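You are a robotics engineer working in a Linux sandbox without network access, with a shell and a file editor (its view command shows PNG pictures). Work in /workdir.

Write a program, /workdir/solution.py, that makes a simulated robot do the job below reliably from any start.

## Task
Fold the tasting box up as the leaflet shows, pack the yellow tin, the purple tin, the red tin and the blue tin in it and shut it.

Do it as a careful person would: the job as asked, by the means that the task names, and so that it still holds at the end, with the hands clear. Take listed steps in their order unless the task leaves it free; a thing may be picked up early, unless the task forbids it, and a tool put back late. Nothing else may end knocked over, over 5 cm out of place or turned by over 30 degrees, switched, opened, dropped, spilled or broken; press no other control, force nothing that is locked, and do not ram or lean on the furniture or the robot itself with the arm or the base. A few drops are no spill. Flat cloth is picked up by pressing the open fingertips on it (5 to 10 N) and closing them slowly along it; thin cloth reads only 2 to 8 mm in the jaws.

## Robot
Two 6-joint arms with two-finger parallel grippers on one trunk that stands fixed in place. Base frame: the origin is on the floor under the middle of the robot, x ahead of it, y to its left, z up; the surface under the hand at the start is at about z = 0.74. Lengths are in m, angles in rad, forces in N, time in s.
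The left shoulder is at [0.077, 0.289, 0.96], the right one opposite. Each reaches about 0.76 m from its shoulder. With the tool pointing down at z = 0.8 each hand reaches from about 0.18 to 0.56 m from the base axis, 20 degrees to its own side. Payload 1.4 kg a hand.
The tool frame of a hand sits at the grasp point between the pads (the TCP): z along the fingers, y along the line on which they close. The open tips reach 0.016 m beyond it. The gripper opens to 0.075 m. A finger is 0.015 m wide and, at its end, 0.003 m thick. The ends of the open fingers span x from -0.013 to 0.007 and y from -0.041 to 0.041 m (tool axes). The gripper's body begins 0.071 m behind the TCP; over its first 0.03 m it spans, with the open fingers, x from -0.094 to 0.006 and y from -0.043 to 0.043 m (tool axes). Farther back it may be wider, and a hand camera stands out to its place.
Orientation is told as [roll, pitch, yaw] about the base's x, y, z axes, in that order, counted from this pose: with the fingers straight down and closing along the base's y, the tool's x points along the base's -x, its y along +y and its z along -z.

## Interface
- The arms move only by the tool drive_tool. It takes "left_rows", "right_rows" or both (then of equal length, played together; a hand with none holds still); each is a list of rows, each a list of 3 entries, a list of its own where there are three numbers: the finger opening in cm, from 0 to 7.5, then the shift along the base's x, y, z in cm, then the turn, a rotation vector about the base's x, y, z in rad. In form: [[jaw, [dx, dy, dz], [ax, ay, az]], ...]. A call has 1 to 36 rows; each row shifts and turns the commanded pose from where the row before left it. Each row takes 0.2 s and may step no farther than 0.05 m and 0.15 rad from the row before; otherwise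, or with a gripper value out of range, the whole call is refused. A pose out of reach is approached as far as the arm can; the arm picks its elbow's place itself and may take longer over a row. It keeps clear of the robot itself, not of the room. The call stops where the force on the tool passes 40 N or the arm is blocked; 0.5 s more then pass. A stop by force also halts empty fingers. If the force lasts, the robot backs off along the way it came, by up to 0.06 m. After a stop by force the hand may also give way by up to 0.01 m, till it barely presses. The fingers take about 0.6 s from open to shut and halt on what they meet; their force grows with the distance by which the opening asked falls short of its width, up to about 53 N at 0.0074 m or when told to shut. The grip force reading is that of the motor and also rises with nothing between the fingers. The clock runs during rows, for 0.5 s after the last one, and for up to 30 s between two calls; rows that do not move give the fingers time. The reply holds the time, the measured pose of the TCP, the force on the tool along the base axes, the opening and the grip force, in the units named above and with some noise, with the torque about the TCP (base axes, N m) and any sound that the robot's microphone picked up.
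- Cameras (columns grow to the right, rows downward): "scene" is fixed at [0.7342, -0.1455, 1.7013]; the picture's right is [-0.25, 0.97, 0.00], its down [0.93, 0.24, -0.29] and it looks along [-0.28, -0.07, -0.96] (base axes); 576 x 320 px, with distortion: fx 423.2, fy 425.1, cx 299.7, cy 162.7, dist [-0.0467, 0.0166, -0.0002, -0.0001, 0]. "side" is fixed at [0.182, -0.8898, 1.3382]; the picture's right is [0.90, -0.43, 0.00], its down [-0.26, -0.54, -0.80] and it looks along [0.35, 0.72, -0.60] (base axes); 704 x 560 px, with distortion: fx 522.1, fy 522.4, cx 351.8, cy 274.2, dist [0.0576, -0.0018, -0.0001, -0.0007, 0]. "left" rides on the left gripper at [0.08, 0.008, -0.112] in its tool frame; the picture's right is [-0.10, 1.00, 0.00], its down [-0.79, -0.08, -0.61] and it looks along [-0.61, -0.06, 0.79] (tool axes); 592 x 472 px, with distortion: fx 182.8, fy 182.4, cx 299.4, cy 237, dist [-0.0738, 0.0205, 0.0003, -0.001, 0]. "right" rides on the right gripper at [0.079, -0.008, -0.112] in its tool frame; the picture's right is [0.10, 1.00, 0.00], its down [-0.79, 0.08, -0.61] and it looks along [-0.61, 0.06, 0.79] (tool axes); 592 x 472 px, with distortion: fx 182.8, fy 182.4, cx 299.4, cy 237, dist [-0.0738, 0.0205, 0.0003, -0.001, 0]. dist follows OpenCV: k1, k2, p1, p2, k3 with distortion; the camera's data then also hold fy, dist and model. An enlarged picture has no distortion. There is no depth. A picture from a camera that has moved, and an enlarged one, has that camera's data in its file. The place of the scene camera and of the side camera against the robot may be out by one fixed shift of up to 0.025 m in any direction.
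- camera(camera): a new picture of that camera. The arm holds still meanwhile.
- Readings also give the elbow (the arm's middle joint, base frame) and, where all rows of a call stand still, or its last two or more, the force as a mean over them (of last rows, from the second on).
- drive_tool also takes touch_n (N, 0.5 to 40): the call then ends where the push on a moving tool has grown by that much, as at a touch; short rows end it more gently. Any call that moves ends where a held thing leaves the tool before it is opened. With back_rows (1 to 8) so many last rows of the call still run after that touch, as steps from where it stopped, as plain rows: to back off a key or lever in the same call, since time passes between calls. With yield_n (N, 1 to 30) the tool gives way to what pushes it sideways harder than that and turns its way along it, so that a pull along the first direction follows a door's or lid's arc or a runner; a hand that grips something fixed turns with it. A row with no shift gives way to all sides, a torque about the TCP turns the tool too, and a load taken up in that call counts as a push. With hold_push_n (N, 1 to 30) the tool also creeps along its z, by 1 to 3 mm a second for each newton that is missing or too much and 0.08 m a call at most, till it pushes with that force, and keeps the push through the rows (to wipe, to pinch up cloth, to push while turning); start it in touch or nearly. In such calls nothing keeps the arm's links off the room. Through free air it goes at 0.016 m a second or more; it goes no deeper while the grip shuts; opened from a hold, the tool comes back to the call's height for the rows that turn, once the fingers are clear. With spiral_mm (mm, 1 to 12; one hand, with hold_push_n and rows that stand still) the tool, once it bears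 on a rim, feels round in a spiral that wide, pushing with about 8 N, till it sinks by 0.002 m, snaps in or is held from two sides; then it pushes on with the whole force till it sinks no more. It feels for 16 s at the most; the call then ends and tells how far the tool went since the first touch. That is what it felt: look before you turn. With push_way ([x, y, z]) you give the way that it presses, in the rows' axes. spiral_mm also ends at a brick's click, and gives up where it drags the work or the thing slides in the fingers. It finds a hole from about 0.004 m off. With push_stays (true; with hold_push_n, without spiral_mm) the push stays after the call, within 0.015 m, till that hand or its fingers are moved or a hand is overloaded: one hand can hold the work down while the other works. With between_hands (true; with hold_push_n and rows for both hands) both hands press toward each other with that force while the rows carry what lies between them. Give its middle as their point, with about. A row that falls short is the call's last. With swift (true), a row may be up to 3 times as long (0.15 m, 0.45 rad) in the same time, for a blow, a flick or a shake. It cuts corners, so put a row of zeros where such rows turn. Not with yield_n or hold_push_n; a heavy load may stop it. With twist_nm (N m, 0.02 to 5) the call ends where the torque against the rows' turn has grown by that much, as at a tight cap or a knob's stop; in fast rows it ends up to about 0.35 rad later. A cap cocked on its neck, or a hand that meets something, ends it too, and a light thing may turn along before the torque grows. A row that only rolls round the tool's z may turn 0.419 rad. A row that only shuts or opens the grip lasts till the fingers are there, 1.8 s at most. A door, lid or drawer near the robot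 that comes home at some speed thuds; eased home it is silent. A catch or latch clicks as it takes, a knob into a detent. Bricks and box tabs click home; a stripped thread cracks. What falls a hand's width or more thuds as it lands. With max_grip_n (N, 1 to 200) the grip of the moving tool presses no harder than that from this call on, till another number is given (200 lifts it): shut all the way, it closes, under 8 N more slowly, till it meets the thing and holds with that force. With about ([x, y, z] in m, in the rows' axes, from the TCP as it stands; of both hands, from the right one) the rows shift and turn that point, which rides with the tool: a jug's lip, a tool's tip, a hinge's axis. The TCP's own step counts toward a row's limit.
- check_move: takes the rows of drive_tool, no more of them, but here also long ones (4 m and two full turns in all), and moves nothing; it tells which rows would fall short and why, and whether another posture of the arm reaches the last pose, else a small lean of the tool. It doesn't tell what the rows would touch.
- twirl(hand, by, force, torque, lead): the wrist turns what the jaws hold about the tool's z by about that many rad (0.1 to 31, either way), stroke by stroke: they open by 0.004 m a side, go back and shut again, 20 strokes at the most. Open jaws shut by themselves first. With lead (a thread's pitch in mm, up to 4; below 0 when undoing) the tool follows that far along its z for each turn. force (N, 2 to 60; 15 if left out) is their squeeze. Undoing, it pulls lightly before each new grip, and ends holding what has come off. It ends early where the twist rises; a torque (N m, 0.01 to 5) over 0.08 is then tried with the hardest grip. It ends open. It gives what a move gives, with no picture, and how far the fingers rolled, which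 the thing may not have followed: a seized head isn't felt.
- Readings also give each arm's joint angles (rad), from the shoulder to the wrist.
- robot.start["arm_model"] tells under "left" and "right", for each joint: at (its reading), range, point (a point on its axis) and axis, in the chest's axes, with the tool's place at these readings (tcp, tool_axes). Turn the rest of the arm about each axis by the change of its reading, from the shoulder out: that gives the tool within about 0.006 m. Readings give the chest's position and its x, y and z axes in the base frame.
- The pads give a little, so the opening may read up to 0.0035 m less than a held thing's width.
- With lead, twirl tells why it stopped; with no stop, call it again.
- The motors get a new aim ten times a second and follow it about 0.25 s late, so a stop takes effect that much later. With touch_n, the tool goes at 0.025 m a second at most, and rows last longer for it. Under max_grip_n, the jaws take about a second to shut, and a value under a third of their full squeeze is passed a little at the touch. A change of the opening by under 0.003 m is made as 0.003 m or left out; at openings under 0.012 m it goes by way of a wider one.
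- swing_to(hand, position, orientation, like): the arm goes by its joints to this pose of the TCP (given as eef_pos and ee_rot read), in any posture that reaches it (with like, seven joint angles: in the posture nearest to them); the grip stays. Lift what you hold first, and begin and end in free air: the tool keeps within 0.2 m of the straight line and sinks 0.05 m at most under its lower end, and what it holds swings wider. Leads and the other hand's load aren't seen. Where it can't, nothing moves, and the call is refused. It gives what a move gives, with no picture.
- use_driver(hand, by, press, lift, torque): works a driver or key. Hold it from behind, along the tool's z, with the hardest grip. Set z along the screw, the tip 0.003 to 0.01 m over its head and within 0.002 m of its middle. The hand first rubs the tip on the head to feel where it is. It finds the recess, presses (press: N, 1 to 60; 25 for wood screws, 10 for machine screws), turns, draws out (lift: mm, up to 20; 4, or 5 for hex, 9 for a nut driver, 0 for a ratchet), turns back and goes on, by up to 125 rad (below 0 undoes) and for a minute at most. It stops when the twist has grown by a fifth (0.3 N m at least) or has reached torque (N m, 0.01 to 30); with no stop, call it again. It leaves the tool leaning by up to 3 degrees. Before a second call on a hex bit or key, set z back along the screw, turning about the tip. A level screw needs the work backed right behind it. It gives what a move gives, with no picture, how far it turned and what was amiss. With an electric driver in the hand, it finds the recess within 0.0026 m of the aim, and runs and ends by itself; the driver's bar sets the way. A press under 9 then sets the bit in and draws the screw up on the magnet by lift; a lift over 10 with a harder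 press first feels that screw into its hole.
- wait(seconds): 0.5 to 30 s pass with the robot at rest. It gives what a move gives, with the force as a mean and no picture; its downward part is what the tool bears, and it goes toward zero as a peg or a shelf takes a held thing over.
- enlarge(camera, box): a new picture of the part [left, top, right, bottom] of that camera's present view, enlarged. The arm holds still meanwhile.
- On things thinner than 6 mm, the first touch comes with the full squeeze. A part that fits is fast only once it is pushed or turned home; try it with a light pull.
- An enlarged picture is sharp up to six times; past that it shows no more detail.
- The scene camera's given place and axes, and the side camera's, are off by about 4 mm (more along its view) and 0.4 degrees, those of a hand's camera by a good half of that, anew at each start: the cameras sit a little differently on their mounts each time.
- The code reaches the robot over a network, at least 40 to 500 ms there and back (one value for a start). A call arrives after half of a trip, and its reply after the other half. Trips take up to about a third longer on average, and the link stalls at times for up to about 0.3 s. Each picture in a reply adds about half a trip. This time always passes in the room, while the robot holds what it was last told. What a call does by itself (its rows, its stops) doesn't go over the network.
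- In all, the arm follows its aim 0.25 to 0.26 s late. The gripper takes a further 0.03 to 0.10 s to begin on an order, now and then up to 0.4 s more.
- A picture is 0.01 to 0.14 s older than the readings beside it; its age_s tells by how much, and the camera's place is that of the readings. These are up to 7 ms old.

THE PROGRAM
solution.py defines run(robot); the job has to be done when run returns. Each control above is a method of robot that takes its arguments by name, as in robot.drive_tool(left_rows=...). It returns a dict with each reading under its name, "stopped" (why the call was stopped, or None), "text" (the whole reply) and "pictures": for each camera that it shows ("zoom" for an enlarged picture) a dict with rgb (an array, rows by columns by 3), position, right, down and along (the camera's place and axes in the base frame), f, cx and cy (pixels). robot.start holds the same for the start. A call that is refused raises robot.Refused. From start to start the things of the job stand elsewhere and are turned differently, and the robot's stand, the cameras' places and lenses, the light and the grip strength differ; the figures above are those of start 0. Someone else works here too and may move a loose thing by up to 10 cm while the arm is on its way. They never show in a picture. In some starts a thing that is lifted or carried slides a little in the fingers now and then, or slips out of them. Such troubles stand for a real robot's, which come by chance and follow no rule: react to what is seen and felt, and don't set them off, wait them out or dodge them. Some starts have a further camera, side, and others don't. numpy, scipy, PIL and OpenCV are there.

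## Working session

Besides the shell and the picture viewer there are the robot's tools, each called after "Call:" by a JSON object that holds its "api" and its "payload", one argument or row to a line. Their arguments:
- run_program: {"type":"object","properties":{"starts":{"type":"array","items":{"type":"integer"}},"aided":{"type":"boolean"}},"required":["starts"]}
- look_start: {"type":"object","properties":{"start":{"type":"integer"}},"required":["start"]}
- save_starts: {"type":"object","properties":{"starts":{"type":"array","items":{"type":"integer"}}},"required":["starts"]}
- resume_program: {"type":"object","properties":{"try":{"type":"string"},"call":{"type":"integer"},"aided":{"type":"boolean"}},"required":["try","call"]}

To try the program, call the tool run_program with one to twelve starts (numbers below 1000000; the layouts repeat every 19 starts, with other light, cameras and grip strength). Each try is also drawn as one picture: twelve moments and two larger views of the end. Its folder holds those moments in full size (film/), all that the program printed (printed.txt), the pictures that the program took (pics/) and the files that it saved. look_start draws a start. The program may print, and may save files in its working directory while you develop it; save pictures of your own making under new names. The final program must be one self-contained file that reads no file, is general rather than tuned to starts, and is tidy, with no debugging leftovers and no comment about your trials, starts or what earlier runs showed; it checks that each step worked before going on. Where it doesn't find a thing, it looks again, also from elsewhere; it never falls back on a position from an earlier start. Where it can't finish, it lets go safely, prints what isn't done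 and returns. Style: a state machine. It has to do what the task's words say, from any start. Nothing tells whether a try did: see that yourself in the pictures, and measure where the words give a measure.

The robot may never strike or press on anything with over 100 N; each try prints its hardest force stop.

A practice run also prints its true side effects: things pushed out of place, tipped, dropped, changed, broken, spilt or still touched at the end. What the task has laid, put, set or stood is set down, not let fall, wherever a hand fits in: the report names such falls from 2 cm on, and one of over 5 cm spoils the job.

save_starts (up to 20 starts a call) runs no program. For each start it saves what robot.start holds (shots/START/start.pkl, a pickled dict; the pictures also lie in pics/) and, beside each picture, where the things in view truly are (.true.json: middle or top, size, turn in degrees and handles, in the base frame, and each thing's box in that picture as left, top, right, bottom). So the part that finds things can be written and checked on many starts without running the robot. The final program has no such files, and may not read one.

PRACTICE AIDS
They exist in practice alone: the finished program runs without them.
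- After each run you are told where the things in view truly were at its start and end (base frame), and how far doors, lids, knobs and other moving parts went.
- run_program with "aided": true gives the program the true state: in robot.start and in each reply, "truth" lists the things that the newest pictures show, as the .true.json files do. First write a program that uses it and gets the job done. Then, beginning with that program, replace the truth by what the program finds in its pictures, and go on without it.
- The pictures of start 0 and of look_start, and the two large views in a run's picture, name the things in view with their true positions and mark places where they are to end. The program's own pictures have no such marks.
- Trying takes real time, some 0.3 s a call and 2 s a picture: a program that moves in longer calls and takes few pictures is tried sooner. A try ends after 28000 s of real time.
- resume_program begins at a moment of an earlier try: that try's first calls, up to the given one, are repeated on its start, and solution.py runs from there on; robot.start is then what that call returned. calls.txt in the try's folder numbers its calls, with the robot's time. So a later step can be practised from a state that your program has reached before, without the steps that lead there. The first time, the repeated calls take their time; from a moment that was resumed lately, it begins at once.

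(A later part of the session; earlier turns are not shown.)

```bash
cd /workdir && cat src/a_arm.py src/b_model.py src/c_box.py
```

```text
"""Folds the tasting box, packs the four tins in it and shuts it."""
import copy

import cv2
import numpy as np
from scipy.optimize import least_squares
from scipy.spatial.transform import Rotation

X, Y, Z = np.eye(3)
MM = 0.001
DEG = np.pi / 180
TABLE = 0.74
DOWN = np.diag([-1.0, 1.0, -1.0])


class Trouble(Exception):
    """A step did not work."""


def turn(vector):
    return cv2.Rodrigues(np.asarray(vector, float))[0]


def turn_of(matrix):
    return Rotation.from_matrix(matrix).as_rotvec()


def unit(vector):
    return np.asarray(vector, float) / np.linalg.norm(vector)


def heading(angle):
    return np.array([np.cos(angle), np.sin(angle), 0.0])


def wrap(angle):
    return (angle + np.pi) % (2 * np.pi) - np.pi


# ---------------------------------------------------------------- the arms

JOINT_LOW = np.array([-2.58, -1.53, 0.45, -1.535, -1.535, -2.059])
JOINT_HIGH = np.array([2.58, 2.05, 3.054, 1.535, 1.535, 2.059])
JOINT_STIFFNESS = np.array([80.0, 80.0, 80.0, 10.0, 10.0, 10.0])
JOINT_FLEX = np.array([0.0005, 0.0005, 0.0005, 0.009, 0.009, 0.009])
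HAND_WEIGHT, HAND_MIDDLE = np.array([0, 0, -9.0]), np.array([-0.04, 0, -0.11])
UPPER_ARM, FOREARM, FOREARM_RISE, WRIST = 0.264, 0.245, 0.06, 0.074
WRIST_TO_TCP = np.array([0.044, 0.0, 0.1663])
TIP = 0.016
OPEN = 0.075
ROW_TIME = 0.2


class Pose:
    """Place p and axes R of a TCP."""

    def __init__(self, p, R):
        self.p, self.R = np.array(p, float), np.array(R, float)

    @staticmethod
    def of_tip(tip, R):
        return Pose(tip - TIP * R[:, 2], R)

    @property
    def tip(self):
        return self.p + TIP * self.R[:, 2]

    def shifted(self, shift):
        return Pose(self.p + shift, self.R)

    def back(self, length):
        return self.shifted(-length * self.R[:, 2])

    def turned(self, vector, about):
        R = turn(vector)
        return Pose(about + R @ (self.p - about), R @ self.R)

    def toward(self, other, share):
        R = turn(share * turn_of(other.R @ self.R.T)) @ self.R
        return Pose.of_tip(self.tip + share * (other.tip - self.tip), R)

    def distance(self, other):
        return np.linalg.norm(other.p - self.p), np.linalg.norm(turn_of(other.R @ self.R.T))


def tool_axes(closing, pointing=-Z):
    """Axes of a tool whose fingers point one way and close along another."""
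    z = unit(pointing)
    y = unit(closing - z * (closing @ z))
    return np.column_stack([np.cross(y, z), y, z])


def hand_balls(side, jaw):
    """Balls (x, y, z, radius; tool axes) that cover a hand."""
    finger = [(4, 13, 1.3, 3), (-3, 13, 1.3, 3), (3, 3, 2.5, 4), (-13, 3, 2.5, 4), (-5, 3, 2.5, 4), (2, -10, 4, 5),
              (-24, -10, 4, 5), (-11, -10, 4, 5), (0, -25, 7, 7), (-18, -25, 7, 7), (-36, -25, 7, 7), (-3, -42, 11, 10),
              (-27, -42, 11, 10), (-50, -42, 10, 9), (-6, -62, 14, 13), (-32, -62, 14, 13), (-58, -62, 14, 13),
              (-85, -66, 13, 11)]
    balls = [(x, s * (jaw / MM / 2 + y), z, r) for s in (-1, 1) for x, z, y, r in finger]
    balls += [(x, y, -81, 13) for x in (-82, -57, -31, -6) for y in (-34, -17, 0, 17, 34)]
    balls += [(-44, 0, z, 30) for z in (-110, -135, -160, -175)] + [(-82, 0, -100, 16)]
    balls += [(x, 8 * side, -125, 8) for x in (0, 20, 40, 60)] + [(88, 8 * side, -121, 17)]
    return np.array(balls) * MM


def gap_between(first, second):
    apart = np.linalg.norm(first[:, None, :3] - second[None, :, :3], axis=2)
    return (apart - first[:, None, 3] - second[None, :, 3]).min()


def gap_to_trunk(balls):
    outside = np.maximum(np.maximum(balls[:, :3] - [0.14, 0.42, 0.84], [-0.1, -0.42, 0.78] - balls[:, :3]), 0)
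    return (np.linalg.norm(outside, axis=1) - balls[:, 3]).min()


class Kinematics:
    """Geometry and springiness of one arm; side is 1 for the left and -1 for the right."""

    def __init__(self, side):
        self.side = side
        self.root = np.array([0.06, 0.3 * side, 0.96])

    def joints(self, pose):
        """Joint angles that reach a pose, or None."""
        wrist = pose.p - pose.R @ WRIST_TO_TCP - self.root
        swing = np.arctan2(wrist[1], wrist[0])
        axes = turn(-swing * Z) @ pose.R
        lean = np.arcsin(np.clip(axes[1, 2], -1, 1))
        pitch = (np.arctan2(-axes[2, 2], axes[0, 2]) + np.pi / 2) % (2 * np.pi) - np.pi / 2
        x = (turn(pitch * Y) @ turn(lean * Z)).T @ axes[:, 0]
        out = np.hypot(wrist[0], wrist[1]) - 0.02 - WRIST * np.cos(pitch)
        up = wrist[2] + WRIST * np.sin(pitch)
        lower, span = np.hypot(FOREARM, FOREARM_RISE), np.hypot(out, up)
        at_shoulder = (UPPER_ARM ** 2 + span ** 2 - lower ** 2) / (2 * UPPER_ARM * span)
        at_elbow = (UPPER_ARM ** 2 + lower ** 2 - span ** 2) / (2 * UPPER_ARM * lower)
        if max(abs(at_shoulder), abs(at_elbow)) > 1:
            return None
        shoulder = np.arctan2(out, up) - np.arccos(at_shoulder)
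        elbow = np.arccos(-at_elbow) + np.arctan2(FOREARM_RISE, FOREARM)
        return np.array([swing, shoulder, elbow, pitch - shoulder - elbow + np.pi / 2, lean, np.arctan2(x[1], -x[2])])

    def links(self, q):
        """A point on each joint and the axes of the link beyond it."""
        offsets = [self.root, 0.02 * X, UPPER_ARM * Z, np.array([FOREARM, 0, FOREARM_RISE]), WRIST * X, 0 * X]
        turns = [q[0] * Z, q[1] * Y, (q[2] - np.pi / 2) * Y, q[3] * Y, q[4] * Z, q[5] * X]
        p, R, out = np.zeros(3), np.eye(3), []
        for offset, vector in zip(offsets, turns):
            p, R = p + R @ offset, R @ turn(vector)
            out.append((p, R))
        return out

    def pose(self, q):
        p, R = self.links(q)[-1]
        R = np.column_stack([-R[:, 2], R[:, 1], R[:, 0]])
        return Pose(p + R @ WRIST_TO_TCP, R)

    def margin(self, pose):
        """How far (rad) the nearest joint is from its stop at a pose; negative out of reach."""
        q = self.joints(pose)
        return -1.0 if q is None else min((q - JOINT_LOW).min(), (JOINT_HIGH - q).min())

    def eased(self, pose):
        """The pose, with the hand leaned about its tip toward the shoulder as far as is needed to reach it."""
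        axis = unit(np.cross(pose.tip - self.root, Z))
        leaned = (pose.turned(angle * axis, pose.tip) for angle in np.arange(0, 45, 3) * DEG)
        return next((each for each in leaned if self.margin(each) > 0.1), pose)

    def rates(self, q, at):
        """How a point that rides on the hand moves (3 rows) and how the hand turns (3 rows) with each joint."""
        axes = [(p, R[:, axis]) for (p, R), axis in zip(self.links(q), (2, 1, 1, 1, 2, 0))]
        points, ways = np.array(axes).transpose(1, 0, 2)
        return np.vstack([np.cross(ways, at - points).T, ways.T])

    def torques(self, q, pose, force, point):
        return force @ self.rates(q, pose.p + pose.R @ point)[:3]

    def balls(self, pose, jaw):
        """Balls (base frame) that cover the hand and the forearm."""
        hand = hand_balls(self.side, jaw)
        hand[:, :3] = pose.p + hand[:, :3] @ pose.R.T
        q = self.joints(pose)
        if q is None:
            return hand
        (elbow, A), (bend, B), (wrist, _) = self.links(q)[2:5]
        points = [wrist + B @ (0.06 * Z), wrist + B @ (0.03 * Z), bend + B @ [0.035, 0, 0.04], bend + 0.015 * B[:, 1],
                  bend - 0.015 * B[:, 1], elbow]
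        points += [bend + t * (elbow + A @ [0.03, 0, 0.06] - bend) for t in np.linspace(0.15, 1, 6)]
        points += [elbow + t * (self.root - elbow) for t in (0.2, 0.4, 0.6, 0.8)]
        return np.vstack([hand, np.c_[points, np.full(len(points), 0.036)]])


class Arm(Kinematics):
    """One arm: moves are queued with to(), by(), swing() and stay(), and played by go().

    Its poses are true ones: offset holds by how much the joints stand off their readings.
    """

    def __init__(self, body, name, side):
        super().__init__(side)
        self.body, self.name = body, name
        self.rows, self.offset = [], np.zeros(6)
        self.jaw = min(OPEN, self.gap)
        self.give_up()

    @property
    def read(self):
        reading = self.body.reading
        tilt = Rotation.from_euler("xyz", reading[self.name + "_ee_rot"]).as_matrix()
        return Pose(reading[self.name + "_eef_pos"], tilt @ DOWN)

    @property
    def now(self):
        pose = self.read
        q = self.joints(pose)
        if q is None:
            return pose
        load = self.torques(q, pose, HAND_WEIGHT, HAND_MIDDLE) - self.torques(q, pose, self.push, self.point)
        return self.pose(q + self.offset + JOINT_FLEX * load)

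    @property
    def gap(self):
        return self.body.reading[self.name + "_finger_gap"]

    @property
    def grip(self):
        return self.body.reading[self.name + "_grip_force"]

    @property
    def force(self):
        return np.array(self.body.reading[self.name + "_wrist_force"])

    def give_up(self):
        """After a stop the robot aims at where it is."""
        self.push, self.point = np.zeros(3), TIP * Z
        self.aim, self.command = self.now, self.read

    def correct(self, offset):
        q = self.joints(self.aim)
        if q is not None:
            self.aim = self.pose(q + offset - self.offset)
        self.offset = offset

    def loaded(self, aim, push, point):
        """What to command so that the soft arm stands at aim and pushes as asked at a point of the tool."""
        q = self.joints(aim)
        if q is None:
            raise Trouble("the %s arm cannot reach there" % self.name)
        load = self.torques(q, aim, push, point)
        sag = JOINT_FLEX * (self.torques(q, aim, HAND_WEIGHT, HAND_MIDDLE) - load)
        return self.pose(np.clip(q - self.offset - sag + load / JOINT_STIFFNESS, JOINT_LOW - [0, 0, 0.15, 0, 0, 0], JOINT_HIGH))

    def queue(self, aim, jaw, push, point):
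        command = self.loaded(aim, push, point)
        shift, vector = command.p - self.command.p, turn_of(command.R @ self.command.R.T)
        parts = int(max(np.linalg.norm(shift) / 0.048, np.linalg.norm(vector) / 0.145)) + 1
        self.rows += [[float(np.clip(jaw, 0, OPEN) * 100), (shift * 100 / parts).tolist(), (vector / parts).tolist()]] * parts
        self.aim, self.command, self.jaw, self.push, self.point = aim, command, jaw, push, point

    def to(self, aim=None, jaw=None, speed=0.12, spin=0.6, push=None, point=None, rows=1):
        """Goes straight to aim, while the push (N, at a point of the tool) changes evenly to the one given."""
        start, old_push, old_point = self.aim, self.push, self.point
        aim = start if aim is None else aim
        jaw = self.jaw if jaw is None else jaw
        push = old_push if push is None else push + np.zeros(3)
        point = old_point if point is None else point
        length, angle = start.distance(aim)
        time = max(length / speed, angle / spin, np.linalg.norm(push - old_push) / 30)
        count = max(rows, int(np.ceil(time / ROW_TIME - 1e-6)))
        for t in np.arange(1, count + 1) / count:
            self.queue(start.toward(aim, t), jaw, old_push + t * (push - old_push), old_point + t * (point - old_point))
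        return self

    def by(self, shift, **how):
        return self.to(self.aim.shifted(shift), **how)

    def rise(self, height, **how):
        return self.to(self.eased(self.aim.shifted(height * Z)), **how)

    def stay(self, seconds, jaw=None):
        return self.to(jaw=jaw, rows=int(round(seconds / ROW_TIME)))

    def insist(self, way, most):
        """Pushes harder along a way, up to most (N), by as much as the tool lags along it; gives that lag."""
        lag = (self.aim.tip - self.now.tip) @ way
        rates = way @ self.rates(self.joints(self.aim), self.aim.tip)[:3]
        more = np.clip(lag / np.sum(rates ** 2 * (1 / JOINT_STIFFNESS + JOINT_FLEX)), -self.push @ way, most - self.push @ way)
        self.to(push=self.push + more * way, rows=2)
        return lag

    def room(self, poses, jaw=0.0):
        """How freely the arm takes these poses: below 0 not at all, from 1 on with ease."""
        other = self.body.other(self)
        others, least = other.balls(other.aim, other.jaw), np.inf
        for pose in poses:
            balls = self.balls(pose, jaw)
            least = min(least, (self.margin(pose) - 0.02) / 0.2, (gap_to_trunk(balls) - 0.026) / 0.02, (gap_between(balls, others) - 0.012) / 0.02)
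        return least

    def joint_path(self, start, aim):
        first, last = self.joints(start), self.joints(aim)
        if first is None or last is None:
            raise Trouble("the %s arm cannot reach there" % self.name)
        count = int(np.abs(last - first).max() / 0.1) + 1
        return [self.pose(first + t * (last - first)) for t in np.arange(1, count + 1) / count]

    def swing(self, aim, jaw=None):
        """Goes to aim by the joints."""
        for pose in self.joint_path(self.aim, aim):
            self.queue(pose, self.jaw if jaw is None else jaw, np.zeros(3), self.point)
        return self

    def go(self, **options):
        return self.body.go(**options)


class Body:
    """The robot with its two arms and its newest reading."""

    def __init__(self, robot):
        self.robot, self.reading = robot, robot.start
        self.left, self.right = self.arms = Arm(self, "left", 1), Arm(self, "right", -1)

    def other(self, arm):
        return self.left if arm is self.right else self.right

    def go(self, **options):
        """Plays the queued rows of both arms; tells whether all of them were played."""
        moving = [arm for arm in self.arms if arm.rows]
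        count = max([len(arm.rows) for arm in moving], default=0)
        tracks = {}
        for arm in moving:
            tracks[arm.name + "_rows"] = arm.rows + [[arm.rows[-1][0], [0, 0, 0], [0, 0, 0]]] * (count - len(arm.rows))
            arm.rows = []
        for first in range(0, count, 36):
            self.reading = self.robot.drive_tool(**{key: rows[first:first + 36] for key, rows in tracks.items()}, **options)
            if self.reading["stopped"] or "out of reach" in self.reading["text"]:
                for arm in moving:
                    arm.give_up()
                return False
        return True


# ---------------------------------------------------------------- the box

CARD = 3 * MM


def mirrored(half):
    return half + [(u, -v) for u, v in reversed(half)]


def blank_panels():
    """name: (parent, a point of its crease, the way it points when flat, outline), in mm on the flat blank."""
    panels = {
        "base": (None, (0, 0), (1, 0), mirrored([(81.5, 81.5), (-81.5, 81.5)])),
        "front wall": ("base", (81.5, 0), (1, 0), mirrored([(131.5, 83), (81.5, 83)])),
        "wall top": ("front wall", (131.5, 0), (1, 0), mirrored([(138.5, 78.5), (131.5, 78.5)])),
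        "inner wall": ("wall top", (138.5, 0), (1, 0), mirrored([(186.5, 75.7), (138.5, 78.5)])),
        "back wall": ("base", (-81.5, 0), (-1, 0), mirrored([(-81.5, 81.5), (-131.5, 81.5)])),
        "lid": ("back wall", (-131.5, 0), (-1, 0), mirrored([(-131.5, 77.5), (-284.5, 77.5)])),
        "tuck": ("lid", (-284.5, 0), (-1, 0), mirrored([(-284.5, 72), (-327.3, 61)])),
    }
    for hand, s in (("right ", 1), ("left ", -1)):
        for name, parent, (u, v), (du, dv), outline in [
            ("side", "base", (0, 81.5), (0, 1), [(78.2, 81.5), (78.2, 131.5), (-78.3, 131.5), (-78.3, 81.5)]),
            ("front ear", hand + "side", (78.2, 106), (1, 0), [(138, 84.3), (138, 119), (118.5, 129.3), (78.2, 129.3), (78.2, 84.3)]),
            ("back ear", hand + "side", (-78.3, 106), (-1, 0),
             [(-78.3, 84.3), (-78.3, 129.5), (-115, 129.5), (-135.5, 119.5), (-135.5, 84.3)]),
            ("wing", "lid", (-222, 77.5), (0, 1),
             [(-138, 77.5), (-140.7, 86.3), (-147, 95.5), (-157, 104.6), (-170, 112.8), (-184, 119), (-262.5, 119), (-278, 77.5)]),
            ("tab", "inner wall", (186.5, 44), (1, 0), [(189.3, 26.7), (189.3, 61.7), (186.5, 61.7), (186.5, 26.7)]),
        ]:
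            panels[hand + name] = (parent, (u, s * v), (du, s * dv), [(a, s * b) for a, b in outline[::s]])
    return panels


class Panel:
    """A convex piece of the blank, with points along its rim."""

    def __init__(self, name, parent, crease, out, outline):
        self.name, self.parent = name, parent
        self.crease, self.out = np.array([*crease, 1.5]) * MM, np.array([*out, 0.0])
        self.corners = np.c_[outline, np.full(len(outline), 1.5)] * MM
        edges = np.roll(self.corners, -1, axis=0) - self.corners
        lengths = np.linalg.norm(edges, axis=1)
        self.normals = np.cross(edges / lengths[:, None], Z)
        self.limits = np.sum(self.normals * self.corners, axis=1)
        counts = (lengths / (5 * MM)).astype(int)
        self.rim = np.vstack([c + np.outer((np.arange(n) + 0.5) / max(n, 1), e) for c, e, n in zip(self.corners, edges, counts)])
        self.rim_normals = np.repeat(self.normals, counts, axis=0)


PANELS = [Panel(name, *data) for name, data in blank_panels().items()]
PANEL = {panel.name: panel for panel in PANELS}
NAMES = list(PANEL)


def carried_by(name):
    """A panel and all that hangs on it."""
    names = [name]
    for panel in PANELS:
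        if panel.parent in names:
            names.append(panel.name)
    return names


CARRIES = np.array([[other in carried_by(name) and name != "base" for other in NAMES] for name in NAMES])


class Box:
    """Where the box lies and how it is folded; u points to its front wall, v to its right side."""

    def __init__(self, x, y, yaw, folds=None):
        self.centre, self.yaw = np.array([x, y, TABLE]), yaw
        self.u, self.v = heading(yaw), heading(yaw + np.pi / 2)
        self.folds = {panel.name: 0.0 for panel in PANELS} | (folds or {})

    def at(self, u, v, z=0.0):
        """The point with these box coordinates (mm)."""
        return self.centre + (u * self.u + v * self.v + z * Z) * MM

    def place(self, x, y, yaw):
        return Box(x, y, yaw, self.folds)

    def folded(self, folds):
        return Box(*self.centre[:2], self.yaw, self.folds | folds)

    def frames(self):
        """For each panel (R, t) that takes points of the flat blank to the base frame."""
        frames = {None: (np.column_stack([self.u, self.v, Z]), self.centre)}
        for panel in PANELS:
            R, t = frames[panel.parent]
            fold = turn(self.folds[panel.name] * np.cross(panel.out, Z))
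            frames[panel.name] = (R @ fold, t + R @ (panel.crease - fold @ panel.crease))
        return frames

    def point(self, name, u, v, z=1.5):
        """Where a point of a panel (mm on the flat blank) is now."""
        R, t = self.frames()[name]
        return R @ np.array([u, v, z]) * MM + t

    def hit(self, eye, points):
        """How far along the way from eye to each of the points (1 is at the point) the card is met first."""
        first, frames = np.full(len(points), np.inf), self.frames()
        for panel in PANELS:
            R, t = frames[panel.name]
            start, ways = (eye - t) @ R, (points - eye) @ R
            share = (1.5 * MM - start[2]) / np.where(np.abs(ways[:, 2]) < 1e-9, 1e-9, ways[:, 2])
            inside = ((start + share[:, None] * ways) @ panel.normals.T < panel.limits + 0.8 * MM).all(axis=1)
            first = np.where(inside & (share > 0), np.minimum(first, share), first)
        return first


class Crease:
    """A crease that lies on the table, as a hand straddles it: one finger inside it, the other beyond its flap."""

    def __init__(self, place, out, length, flip):
        self.place, self.out, self.length, self.flip = place, out, length, flip
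        self.axis = np.cross(out, Z)

    def pose(self, inside, height, roll, gap):
        """The inner fingertip stands inside the crease by inside; roll lifts the outer finger."""
        R = turn(roll * self.axis) @ tool_axes(self.flip * self.out)
        return Pose.of_tip(self.place - inside * self.out + height * Z + R[:, 1] * self.flip * gap / 2, R)

    def read(self, pose, gap):
        tip = pose.tip - pose.R[:, 1] * self.flip * gap / 2 - self.place
        return -tip @ self.out, tip[2], np.arcsin(pose.R[2, 1] * self.flip)

    def finger(self, gap, share=1.0):
        """The inner fingertip in tool axes, or a point that share of the way from the middle to it."""
        return np.array([0, -self.flip * share * gap / 2, TIP])

    def hold(self, depth, gap, roll):
        """The pose with the flap's edge this deep on the outer pad and the inner fingertip on its face, and its angle."""
        span = np.hypot(gap, depth)
        angle = roll + np.arctan2(depth, gap) + np.arcsin(min(1, CARD / span))
        up = self.length - np.sqrt(max(0, span ** 2 - CARD ** 2))
        if up < 0:
            return self.pose(-up, CARD, roll, gap), angle
        inside, height = CARD / 2 * np.sin(angle) - up * np.cos(angle), CARD / 2 * (1 + np.cos(angle)) + up * np.sin(angle)
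        return self.pose(inside, max(CARD, height), roll, gap), angle
```

```bash
cd /workdir && cat src/d_see.py
```

```text
# ---------------------------------------------------------------- seeing

def sample(image, pixels):
    pixels = np.asarray(pixels, np.float32)
    flat = pixels.reshape(len(pixels), -1, 2)
    values = cv2.remap(image, flat[..., 0], flat[..., 1], cv2.INTER_LINEAR, borderMode=cv2.BORDER_REPLICATE)
    return values.reshape(pixels.shape[:-1] + image.shape[2:])


class View:
    """A picture with its camera."""

    def __init__(self, picture):
        self.rgb = cv2.GaussianBlur(picture["rgb"].astype(np.float32), (0, 0), 0.7)
        self.eye = np.array(picture["position"], float)
        axes = np.column_stack([picture["right"], picture["down"], picture["along"]])
        self.axes = Rotation.from_matrix(axes).as_matrix()
        self.focal = np.array([picture["f"], picture.get("fy", picture["f"])])
        self.middle = np.array([picture["cx"], picture["cy"]])
        self.lens = np.array(picture.get("dist", np.zeros(5)), float)
        self.size = np.array(self.rgb.shape[1::-1])
        self.blocked = np.zeros(self.rgb.shape[:2], np.uint8)
        self.light = np.log(self.rgb.mean(axis=2) + 8)
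        self.balance(1.0)

    def balance(self, grey):
        """grey is the table's ratio of red to blue; what is redder than that is warm."""
        red, blue = self.rgb[..., 0], self.rgb[..., 2] * grey
        self.warm = red - blue
        self.warmth = self.warm / (red + blue + 16)

    def card(self):
        """How much like card each pixel is, from 0 to 1."""
        return np.clip((self.warmth - 0.11) / 0.07, 0, 1) * np.clip((0.36 - self.warmth) / 0.07, 0, 1)

    def project(self, points, eye=None, axes=None):
        local = (points - (self.eye if eye is None else eye)) @ (self.axes if axes is None else axes)
        flat = local[..., :2] / np.maximum(local[..., 2:], 0.25 * np.linalg.norm(local, axis=-1, keepdims=True))
        x, y = flat[..., 0], flat[..., 1]
        k1, k2, p1, p2 = self.lens[:4]
        r2 = x * x + y * y
        scale = 1 + k1 * r2 + k2 * r2 * r2
        bent = np.stack([x * scale + 2 * p1 * x * y + p2 * (r2 + 2 * x * x), y * scale + p1 * (r2 + 2 * y * y) + 2 * p2 * x * y], -1)
        return bent * self.focal + self.middle

    def block(self, balls, spare=2.0):
        """Marks the pixels that these balls hide."""
        for ball in balls:
            local = (ball[:3] - self.eye) @ self.axes
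            far = np.linalg.norm(local)
            if far < ball[3] + 0.02 or local[2] < 0.1 * far:
                continue
            a = unit(np.cross(ball[:3] - self.eye, self.axes[:, 0] + 0.37 * self.axes[:, 1]))
            b = unit(np.cross(ball[:3] - self.eye, a))
            angles = np.arange(12) * np.pi / 6
            ring = ball[:3] + (ball[3] + spare * MM) * (np.outer(np.cos(angles), a) + np.outer(np.sin(angles), b))
            cv2.fillConvexPoly(self.blocked, np.round(self.project(ring)).astype(np.int32), 1)

    def block_trunk(self):
        """Marks the pixels that the beam in front of the robot hides."""
        for y in np.arange(-0.42, 0.41, 0.04):
            for x in (0.02, 0.08):
                corners = np.array([(x + a, y + b, z) for a in (0, 0.062) for b in (0, 0.04) for z in (0.78, 0.842)])
                if (((corners - self.eye) @ self.axes[:, 2]) > 0.02).all():
                    cv2.fillConvexPoly(self.blocked, cv2.convexHull(np.round(self.project(corners)).astype(np.int32)), 1)

    def shows(self, pixels, border=4):
        inside = ((pixels > border) & (pixels < self.size - 1 - border)).all(axis=-1)
        return inside & (sample(self.blocked, pixels) == 0)


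class Rims:
    """The points of the card's rims that a view should show, and the way out of the card at each."""

    def __init__(self, view, box, names):
        frames, parts = box.frames(), []
        for index, panel in enumerate(PANELS):
            if panel.name in names:
                R, t = frames[panel.name]
                look = (view.eye - t) @ R - panel.rim
                face = -np.sign(np.sum(look * panel.rim_normals, axis=1)) * np.sign(look[:, 2])
                flat = panel.rim + np.outer(face * CARD / 2, Z)
                points = flat @ R.T + t
                beyond = np.cross(np.cross(Z, panel.rim_normals), look)
                beyond *= np.sign(np.sum(beyond * (panel.rim_normals + np.outer(face, Z)), axis=1))[:, None]
                beyond = beyond / np.linalg.norm(beyond, axis=1, keepdims=True) @ R.T
                parts.append((np.full(len(flat), index), points, np.cross(Z, panel.rim_normals) @ R.T, beyond,
                              np.abs(look[:, 2])))
        panel, points, along, beyond, over = (np.concatenate(part) for part in zip(*parts))
        pixels = view.project(points)
        tangent = view.project(points + MM * along) - pixels
        scale = np.linalg.norm(tangent, axis=1)
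        normal = tangent[:, ::-1] * [1, -1] / (scale[:, None] + 1e-9)
        normal *= np.sign(np.sum(normal * (view.project(points + MM * beyond) - pixels), axis=1))[:, None]
        far = np.linalg.norm(points - view.eye, axis=1)
        probe = np.maximum(2.5 * MM, 2 * far / view.focal[0])[:, None]
        own, behind = np.split(box.hit(view.eye, np.vstack([points, points + probe * beyond])), 2)
        keep = view.shows(pixels) & (own > 1 - 6 * MM / far) & (behind > 1 + np.maximum(9 * MM / far, 6 * MM / (over + 1e-6)))
        self.panel, self.points, self.pixels, self.normal = panel[keep], points[keep], pixels[keep], normal[keep]
        self.outline = np.isinf(behind[keep])
        self.weight = np.minimum(1.0, scale[keep] * 5 / 3)

    def slopes(self, view, box):
        """How far (pixels) each point moves across its rim with the camera's place and turn, the box's, and each fold."""
        pull = np.column_stack([np.sum((view.project(self.points + 1e-5 * way) - self.pixels) * self.normal, axis=1) / 1e-5
                                for way in np.eye(3)])
        columns = [-pull, -np.cross(self.points - view.eye, pull), pull[:, :2], np.cross(self.points - box.centre, pull)[:, 2:]]
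        frames = box.frames()
        for index, panel in enumerate(PANELS):
            R, t = frames[panel.name]
            swing = np.cross(self.points - R @ panel.crease - t, pull) @ R @ np.cross(panel.out, Z)
            columns.append((swing * CARRIES[index, self.panel])[:, None])
        return np.hstack(columns)

    def contrast(self, view, reach):
        """How much like a rim (about 1 for a clear one) the picture is at each step of a pixel across each point."""
        steps = np.arange(-reach - 1, reach + 2)
        across = self.pixels[:, None] + steps[:, None] * self.normal[:, None]
        pixels = across[:, :, None] + np.array([-1.5, 0, 1.5])[:, None] * (self.normal[:, ::-1] * [1, -1])[:, None, None]
        warm, light = sample(view.warm, pixels).mean(axis=2), sample(view.light, pixels).mean(axis=2)
        cooler = (warm[:, :-2] - warm[:, 2:]) / (0.25 * np.exp(light[:, :-2]))
        shade = (light[:, 2:] - light[:, :-2]) / 0.12
        shade = np.maximum(shade, -0.5 * shade)
        shown = view.shows(across[:, 1:-1])
        on_grey = self.outline & ((warm / np.exp(light))[:, -2:].min(axis=1) < 0.2)
        return np.where(on_grey[:, None], cooler, np.where(self.outline[:, None], np.maximum(cooler, 0.5 * shade), shade)) * shown

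    def search(self, view, reach):
        """The offset (pixels) of the rim found across each point, and how far to trust it."""
        contrast = self.contrast(view, reach + 1)
        left, mid, right = contrast[:, :-2], contrast[:, 1:-1], contrast[:, 2:]
        steps = np.arange(-reach, reach + 1)
        merit = np.minimum(mid, 0.8) * (mid >= left) * (mid >= right) * (np.minimum(left, right) != 0) * np.exp(-0.5 * (steps / reach) ** 2)
        row, best = np.arange(len(merit)), merit.argmax(axis=1)
        left, mid, right = left[row, best], mid[row, best], right[row, best]
        offset = steps[best] + np.clip(0.5 * (right - left) / np.maximum(2 * mid - left - right, 1e-6), -0.5, 0.5)
        trust = np.clip((mid - 0.15) / 0.35, 0, 1) * (merit[row, best] > 0) * np.where(self.outline, 1.0, 0.4)
        return offset, trust * self.weight


def fit_box(view, box, prior, names, reaches):
    """Moves the camera, the box and its folds until the rims of the named panels lie on those in the picture.

    prior is the covariance of the camera's place and turn, the box's place and yaw, and the folds. Gives the box, the
    change, its covariance, and how much of the outline was found and should have been.
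    """
    spread, start, view = np.linalg.cholesky(prior), box, copy.copy(view)
    eye, axes, x = view.eye, view.axes, np.zeros(len(prior))
    for reach in reaches:
        rims = Rims(view, box, names)
        if rims.outline.sum() < 15:
            return start, np.zeros(len(prior)), prior, 0.0, 1.0
        offset, trust = rims.search(view, reach)
        slope, step = rims.slopes(view, box) @ spread, np.zeros(len(x))
        for width in (reach, reach / 2, reach / 3, reach / 4, reach / 4):
            weight = trust / (1 + ((offset - slope @ step) / max(width, 0.8)) ** 2) ** 2 / (0.7 + 0.25 * reach) ** 2
            system = slope.T @ (slope * weight[:, None]) + np.eye(len(x))
            step = np.linalg.solve(system, slope.T @ (weight * offset) - x)
        x = x + step
        change = spread @ x
        view.eye, view.axes = eye + change[:3], turn(change[3:6]) @ axes
        box = Box(*(start.centre[:2] + change[6:8]), start.yaw + change[8],
                  {panel.name: start.folds[panel.name] + d for panel, d in zip(PANELS, change[9:])})
    found = (np.abs(offset - slope @ step) < 1.3) & (trust > 0.1)
    DEBUG[:] = (rims, offset, trust, found, view)
    weight = rims.weight * rims.outline
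    return box, change, spread @ np.linalg.solve(system, spread.T), weight @ found, weight.sum()


DEBUG = []


def scan_fold(view, box, name, angles, names):
    """For each angle of a crease, how well the rims of the named panels are borne out by the picture."""
    scores = []
    for angle in angles:
        rims = Rims(view, box.folded({name: angle}), names)
        contrast = rims.contrast(view, 2) * [0.6, 0.9, 1, 0.9, 0.6] if len(rims.panel) else np.zeros((0, 1))
        scores.append(rims.weight @ (np.clip(contrast.max(axis=1), 0, 1) - np.where(rims.outline, 0.45, 0.3)))
    return np.array(scores)


def search_box(view, box, shifts, yaws):
    """The place among these shifts and turns of the box where it covers most card and has least card around it."""
    frames = box.frames()
    inside = np.vstack([(0.8 * p.rim[::4] + 0.2 * p.corners.mean(axis=0)) @ frames[p.name][0].T + frames[p.name][1] for p in PANELS])
    grid = np.stack(np.meshgrid(np.arange(-380, 240, 18.0), np.arange(-190, 191, 18.0), [0.0]), -1).reshape(-1, 3)
    ground = box.centre + grid @ frames[None][0].T * MM
    covered = np.isfinite(box.hit(view.eye, ground))
    apart = np.linalg.norm(ground[:, None] - ground[covered], axis=2).min(axis=1)
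    around = ground[(apart > 10 * MM) & (apart < 38 * MM)]
    points = np.vstack([inside, around]) - box.centre
    signs = np.r_[np.full(len(inside), 1 / len(inside)), np.full(len(around), -1 / len(around))]
    card = cv2.GaussianBlur(np.where(view.blocked > 0, 0, view.card() - 0.5).astype(np.float32), (0, 0), 2)
    card[[0, -1]] = card[:, [0, -1]] = 0
    best = (-np.inf, box)
    for yaw in yaws:
        scores = sample(card, view.project(points @ turn(yaw * Z).T + box.centre + shifts[:, None])) @ signs
        if scores.max() > best[0]:
            best = (scores.max(), box.place(*(box.centre + shifts[scores.argmax()])[:2], box.yaw + yaw))
    return best[1]


def square_grid(half, step):
    steps = np.arange(-half, half + step / 2, step)
    return np.stack(np.meshgrid(steps, steps, [0.0]), -1).reshape(-1, 3)


FINGER_OUTLINE = np.array([(-43, 0, -40), (-20.5, 0, -5), (-5, 0, 14.3), (6.5, 0, 14.3), (6.5, 2.66, 14.3), (8, 6.55, -14.4),
                           (8, 19.3, -45)]) * MM


def camera_slip(view, pose, gap):
    """How far (tool axes) a hand's camera sits from its given place, by the outline of the fingers in its picture."""
    edges, counts = np.diff(FINGER_OUTLINE, axis=0), [8, 7, 4, 2, 8, 10]
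    half = np.vstack([a + np.outer((np.arange(n) + 0.5) / n, e) for a, e, n in zip(FINGER_OUTLINE, edges, counts)]) + gap / 2 * Y
    ways = np.repeat(edges, counts, axis=0) / 20
    points = pose.p + np.vstack([half, half * [1, -1, 1]]) @ pose.R.T
    ways = np.vstack([ways, ways * [-1, 1, -1]]) @ pose.R.T
    slip, rows = np.zeros(3), np.arange(len(points))
    for reach in (9, 6, 3, 2):
        pixels = view.project(points - slip)
        normal = (view.project(points - slip + ways) - pixels)[:, ::-1] * [1, -1]
        normal *= np.sign(normal[0] @ (view.project(pose.p) - pixels[0])) / np.linalg.norm(normal, axis=1, keepdims=True)
        steps = np.arange(-reach - 2, reach + 3)
        profile = sample(view.rgb.mean(axis=2), pixels[:, None] + steps[:, None] * normal[:, None])
        rise = profile[:, 2:] - profile[:, :-2]
        best = rise[:, 1:-1].argmax(axis=1) + 1
        left, mid, right = rise[rows, best - 1], rise[rows, best], rise[rows, best + 1]
        found = pixels + (steps[best + 1] + np.clip(0.5 * (right - left) / np.maximum(2 * mid - left - right, 1e-6), -0.5, 0.5))[:, None] * normal
        trust = np.clip((mid - 5) / 10, 0, 1)
        slip = least_squares(lambda s: np.r_[2 * trust * np.sum((view.project(points - s) - found) * normal, axis=1), s / 0.004],
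                             slip, loss="cauchy", x_scale=MM).x
    return slip @ pose.R


class Belief:
    """Where the box is, how it is folded and how far the arms and the scene camera are off, with the covariance."""

    BOX, FOLDS, SCENE = slice(0, 3), slice(3, 3 + len(PANELS)), slice(20, 26)
    LASTING, PASSING = {"left": slice(26, 32), "right": slice(32, 38)}, {"left": slice(38, 44), "right": slice(44, 50)}
    PASSING_SPREAD = np.array([0.15, 0.2, 0.25, 0.45, 0.45, 0.3]) * DEG

    def __init__(self):
        lasting = np.array([0.5, 0.7, 0.9, 1.8, 1.8, 2.5]) * DEG
        self.box, self.errors, self.found, self.share = Box(0.38, -0.1, 90 * DEG), np.zeros(50), 0.0, 0.0
        self.spread = np.diag(np.r_[np.ones(3), [0.1 * DEG] * len(PANELS), [0.013] * 3, [0.3 * DEG] * 3, lasting, lasting,
                                    np.tile(self.PASSING_SPREAD, 2)] ** 2)

    def offset(self, arm):
        return self.errors[self.LASTING[arm.name]] + self.errors[self.PASSING[arm.name]]

    def forget(self, part, spread):
        self.spread[part, :] = self.spread[:, part] = 0
        self.spread[part, part] = np.diag(np.square(spread))

    def moved(self, shift=0.003, yaw=1 * DEG, to=None):
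        """The box may have moved by about this much, from where it was or from the place given."""
        self.box = self.box if to is None else self.box.place(*to)
        self.spread[self.BOX, self.BOX] += np.diag(np.square([shift, shift, yaw]))

    def expect(self, name, angle, doubt):
        """A crease should now stand at about this angle (degrees)."""
        index = 3 + NAMES.index(name)
        self.box = self.box.folded({name: angle * DEG})
        self.forget(slice(index, index + 1), [doubt * DEG])

    def doubt(self, name):
        index = 3 + NAMES.index(name)
        return np.sqrt(self.spread[index, index])

    def placed(self, view):
        """The view with its camera where it is believed to be."""
        view = copy.copy(view)
        if view.arm:
            hand = view.arm.pose(view.joints + self.offset(view.arm))
            view.eye, view.axes = hand.p + hand.R @ view.mount[0], hand.R @ view.mount[1]
        else:
            view.eye, view.axes = view.mount[0] + self.errors[20:23], turn(self.errors[23:26]) @ view.mount[1]
        return view

    def fit(self, view, names, reaches):
        """Learns from the rims of the named panels in a view."""
        view, link = self.placed(view), np.zeros((26, len(self.errors)))
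        link[6:, :20] = np.eye(20)
        if view.arm:
            link[:6, self.LASTING[view.arm.name]] = link[:6, self.PASSING[view.arm.name]] = view.arm.rates(view.joints, view.eye)
        else:
            link[:6, self.SCENE] = np.eye(6)
        prior = link @ self.spread @ link.T + np.diag(np.r_[[0.2 * MM] * 3, [0.1 * DEG] * 3, [1e-5] * 20] ** 2)
        self.box, change, spread, self.found, due = fit_box(view, self.box, prior, names, reaches)
        gain = np.linalg.solve(prior, link @ self.spread).T
        self.errors += gain @ change
        self.spread -= gain @ (prior - spread) @ gain.T
        self.spread = (self.spread + self.spread.T) / 2
        self.share = self.found / due

    def after(self, view):
        """The belief after a view: first the panels whose folds are known are fitted, then the others are sought."""
        unknown = [name for name in NAMES if self.doubt(name) > 6 * DEG]
        known = [name for name in NAMES if not any(name in carried_by(each) for each in unknown)]
        first = copy.deepcopy(self)
        first.fit(view, known, (14, 9, 5, 3, 2))
        if not unknown:
            return first
        placed = first.placed(view)
        for name in unknown:
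            loose = {each for other in unknown[unknown.index(name) + 1:] for each in carried_by(other)}
            steps = np.arange(-5 if "ear" in name else 0, 136, 2.5) * DEG - self.box.folds[name]
            scores = scan_fold(placed, first.box, name, self.box.folds[name] + steps, set(carried_by(name)) - loose)
            scores -= np.log(1 + (steps / self.doubt(name)) ** 2)
            best = scores.argmax()
            likely = np.exp(0.7 * (scores - scores[best]))
            doubt = np.sqrt(np.average((steps - steps[best]) ** 2, weights=likely))
            first.box = first.box.folded({name: self.box.folds[name] + steps[best]})
            first.expect(name, first.box.folds[name] / DEG, max(4, doubt / DEG))
        first.moved(0.001, 0.3 * DEG)
        first.fit(view, NAMES, (4, 3, 2))
        return first


class Eyes:
    """Takes pictures and keeps the belief."""

    def __init__(self, body):
        self.body, self.belief, self.mounts, self.greys = body, Belief(), {}, {}

    @property
    def box(self):
        return self.belief.box

    def picture(self, camera):
        return self.body.robot.camera(camera=camera)["pictures"][camera]

    def view(self, arm=None):
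        """A new picture of a hand's camera or the scene camera, with the arms masked."""
        name = arm.name if arm else "scene"
        view = View(self.picture(name))
        view.arm, view.mount = arm, (view.eye, view.axes)
        if arm:
            read = arm.read
            if name not in self.mounts:
                self.mounts[name] = ((view.eye - read.p) @ read.R + camera_slip(view, read, arm.gap), read.R.T @ view.axes)
            view.mount, view.joints = self.mounts[name], arm.joints(arm.now) - arm.offset
            self.belief.spread[Belief.PASSING[name], Belief.PASSING[name]] += np.diag(Belief.PASSING_SPREAD ** 2)
        view = self.belief.placed(view)
        for other in self.body.arms:
            view.block(other.balls(other.now, other.gap), 2 if other is arm else 10)
        view.block_trunk()
        pixels = view.project(square_grid(0.3, 0.01) * [0.55, 1, 0] + [0.42, -0.05, TABLE])
        colours = sample(view.rgb, pixels)[view.shows(pixels)] + 1
        if len(colours) > 800 or name not in self.greys:
            self.greys[name] = np.percentile(colours[:, 0] / colours[:, 2], 15) if len(colours) else 1.15
        view.balance(self.greys[name])
        return view

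    def look(self, arm=None, far=0.12, turned=30 * DEG):
        """Looks at the box, and seeks it that far around if it is not where it should be; tells whether it was found."""
        view = self.view(arm)
        self.belief.moved(0.002, 0.6 * DEG)
        best = self.belief.after(view)
        if best.share < 0.8:
            place = search_box(view, self.box, square_grid(far, far / 15), np.linspace(-turned, turned, 17))
            if np.linalg.norm(place.centre - best.box.centre) > 0.008 or abs(place.yaw - best.box.yaw) > 4 * DEG:
                other = copy.deepcopy(self.belief)
                other.box = place
                other.forget(Belief.BOX, [0.02, 0.02, 6 * DEG])
                best = max(best, other.after(view), key=lambda belief: belief.found * belief.share)
        self.share = best.share
        if best.share > 0.5:
            self.belief = best
            for each in self.body.arms:
                each.correct(best.offset(each))
        self.seen = self.belief.placed(view)
        return best.share > 0.5
```

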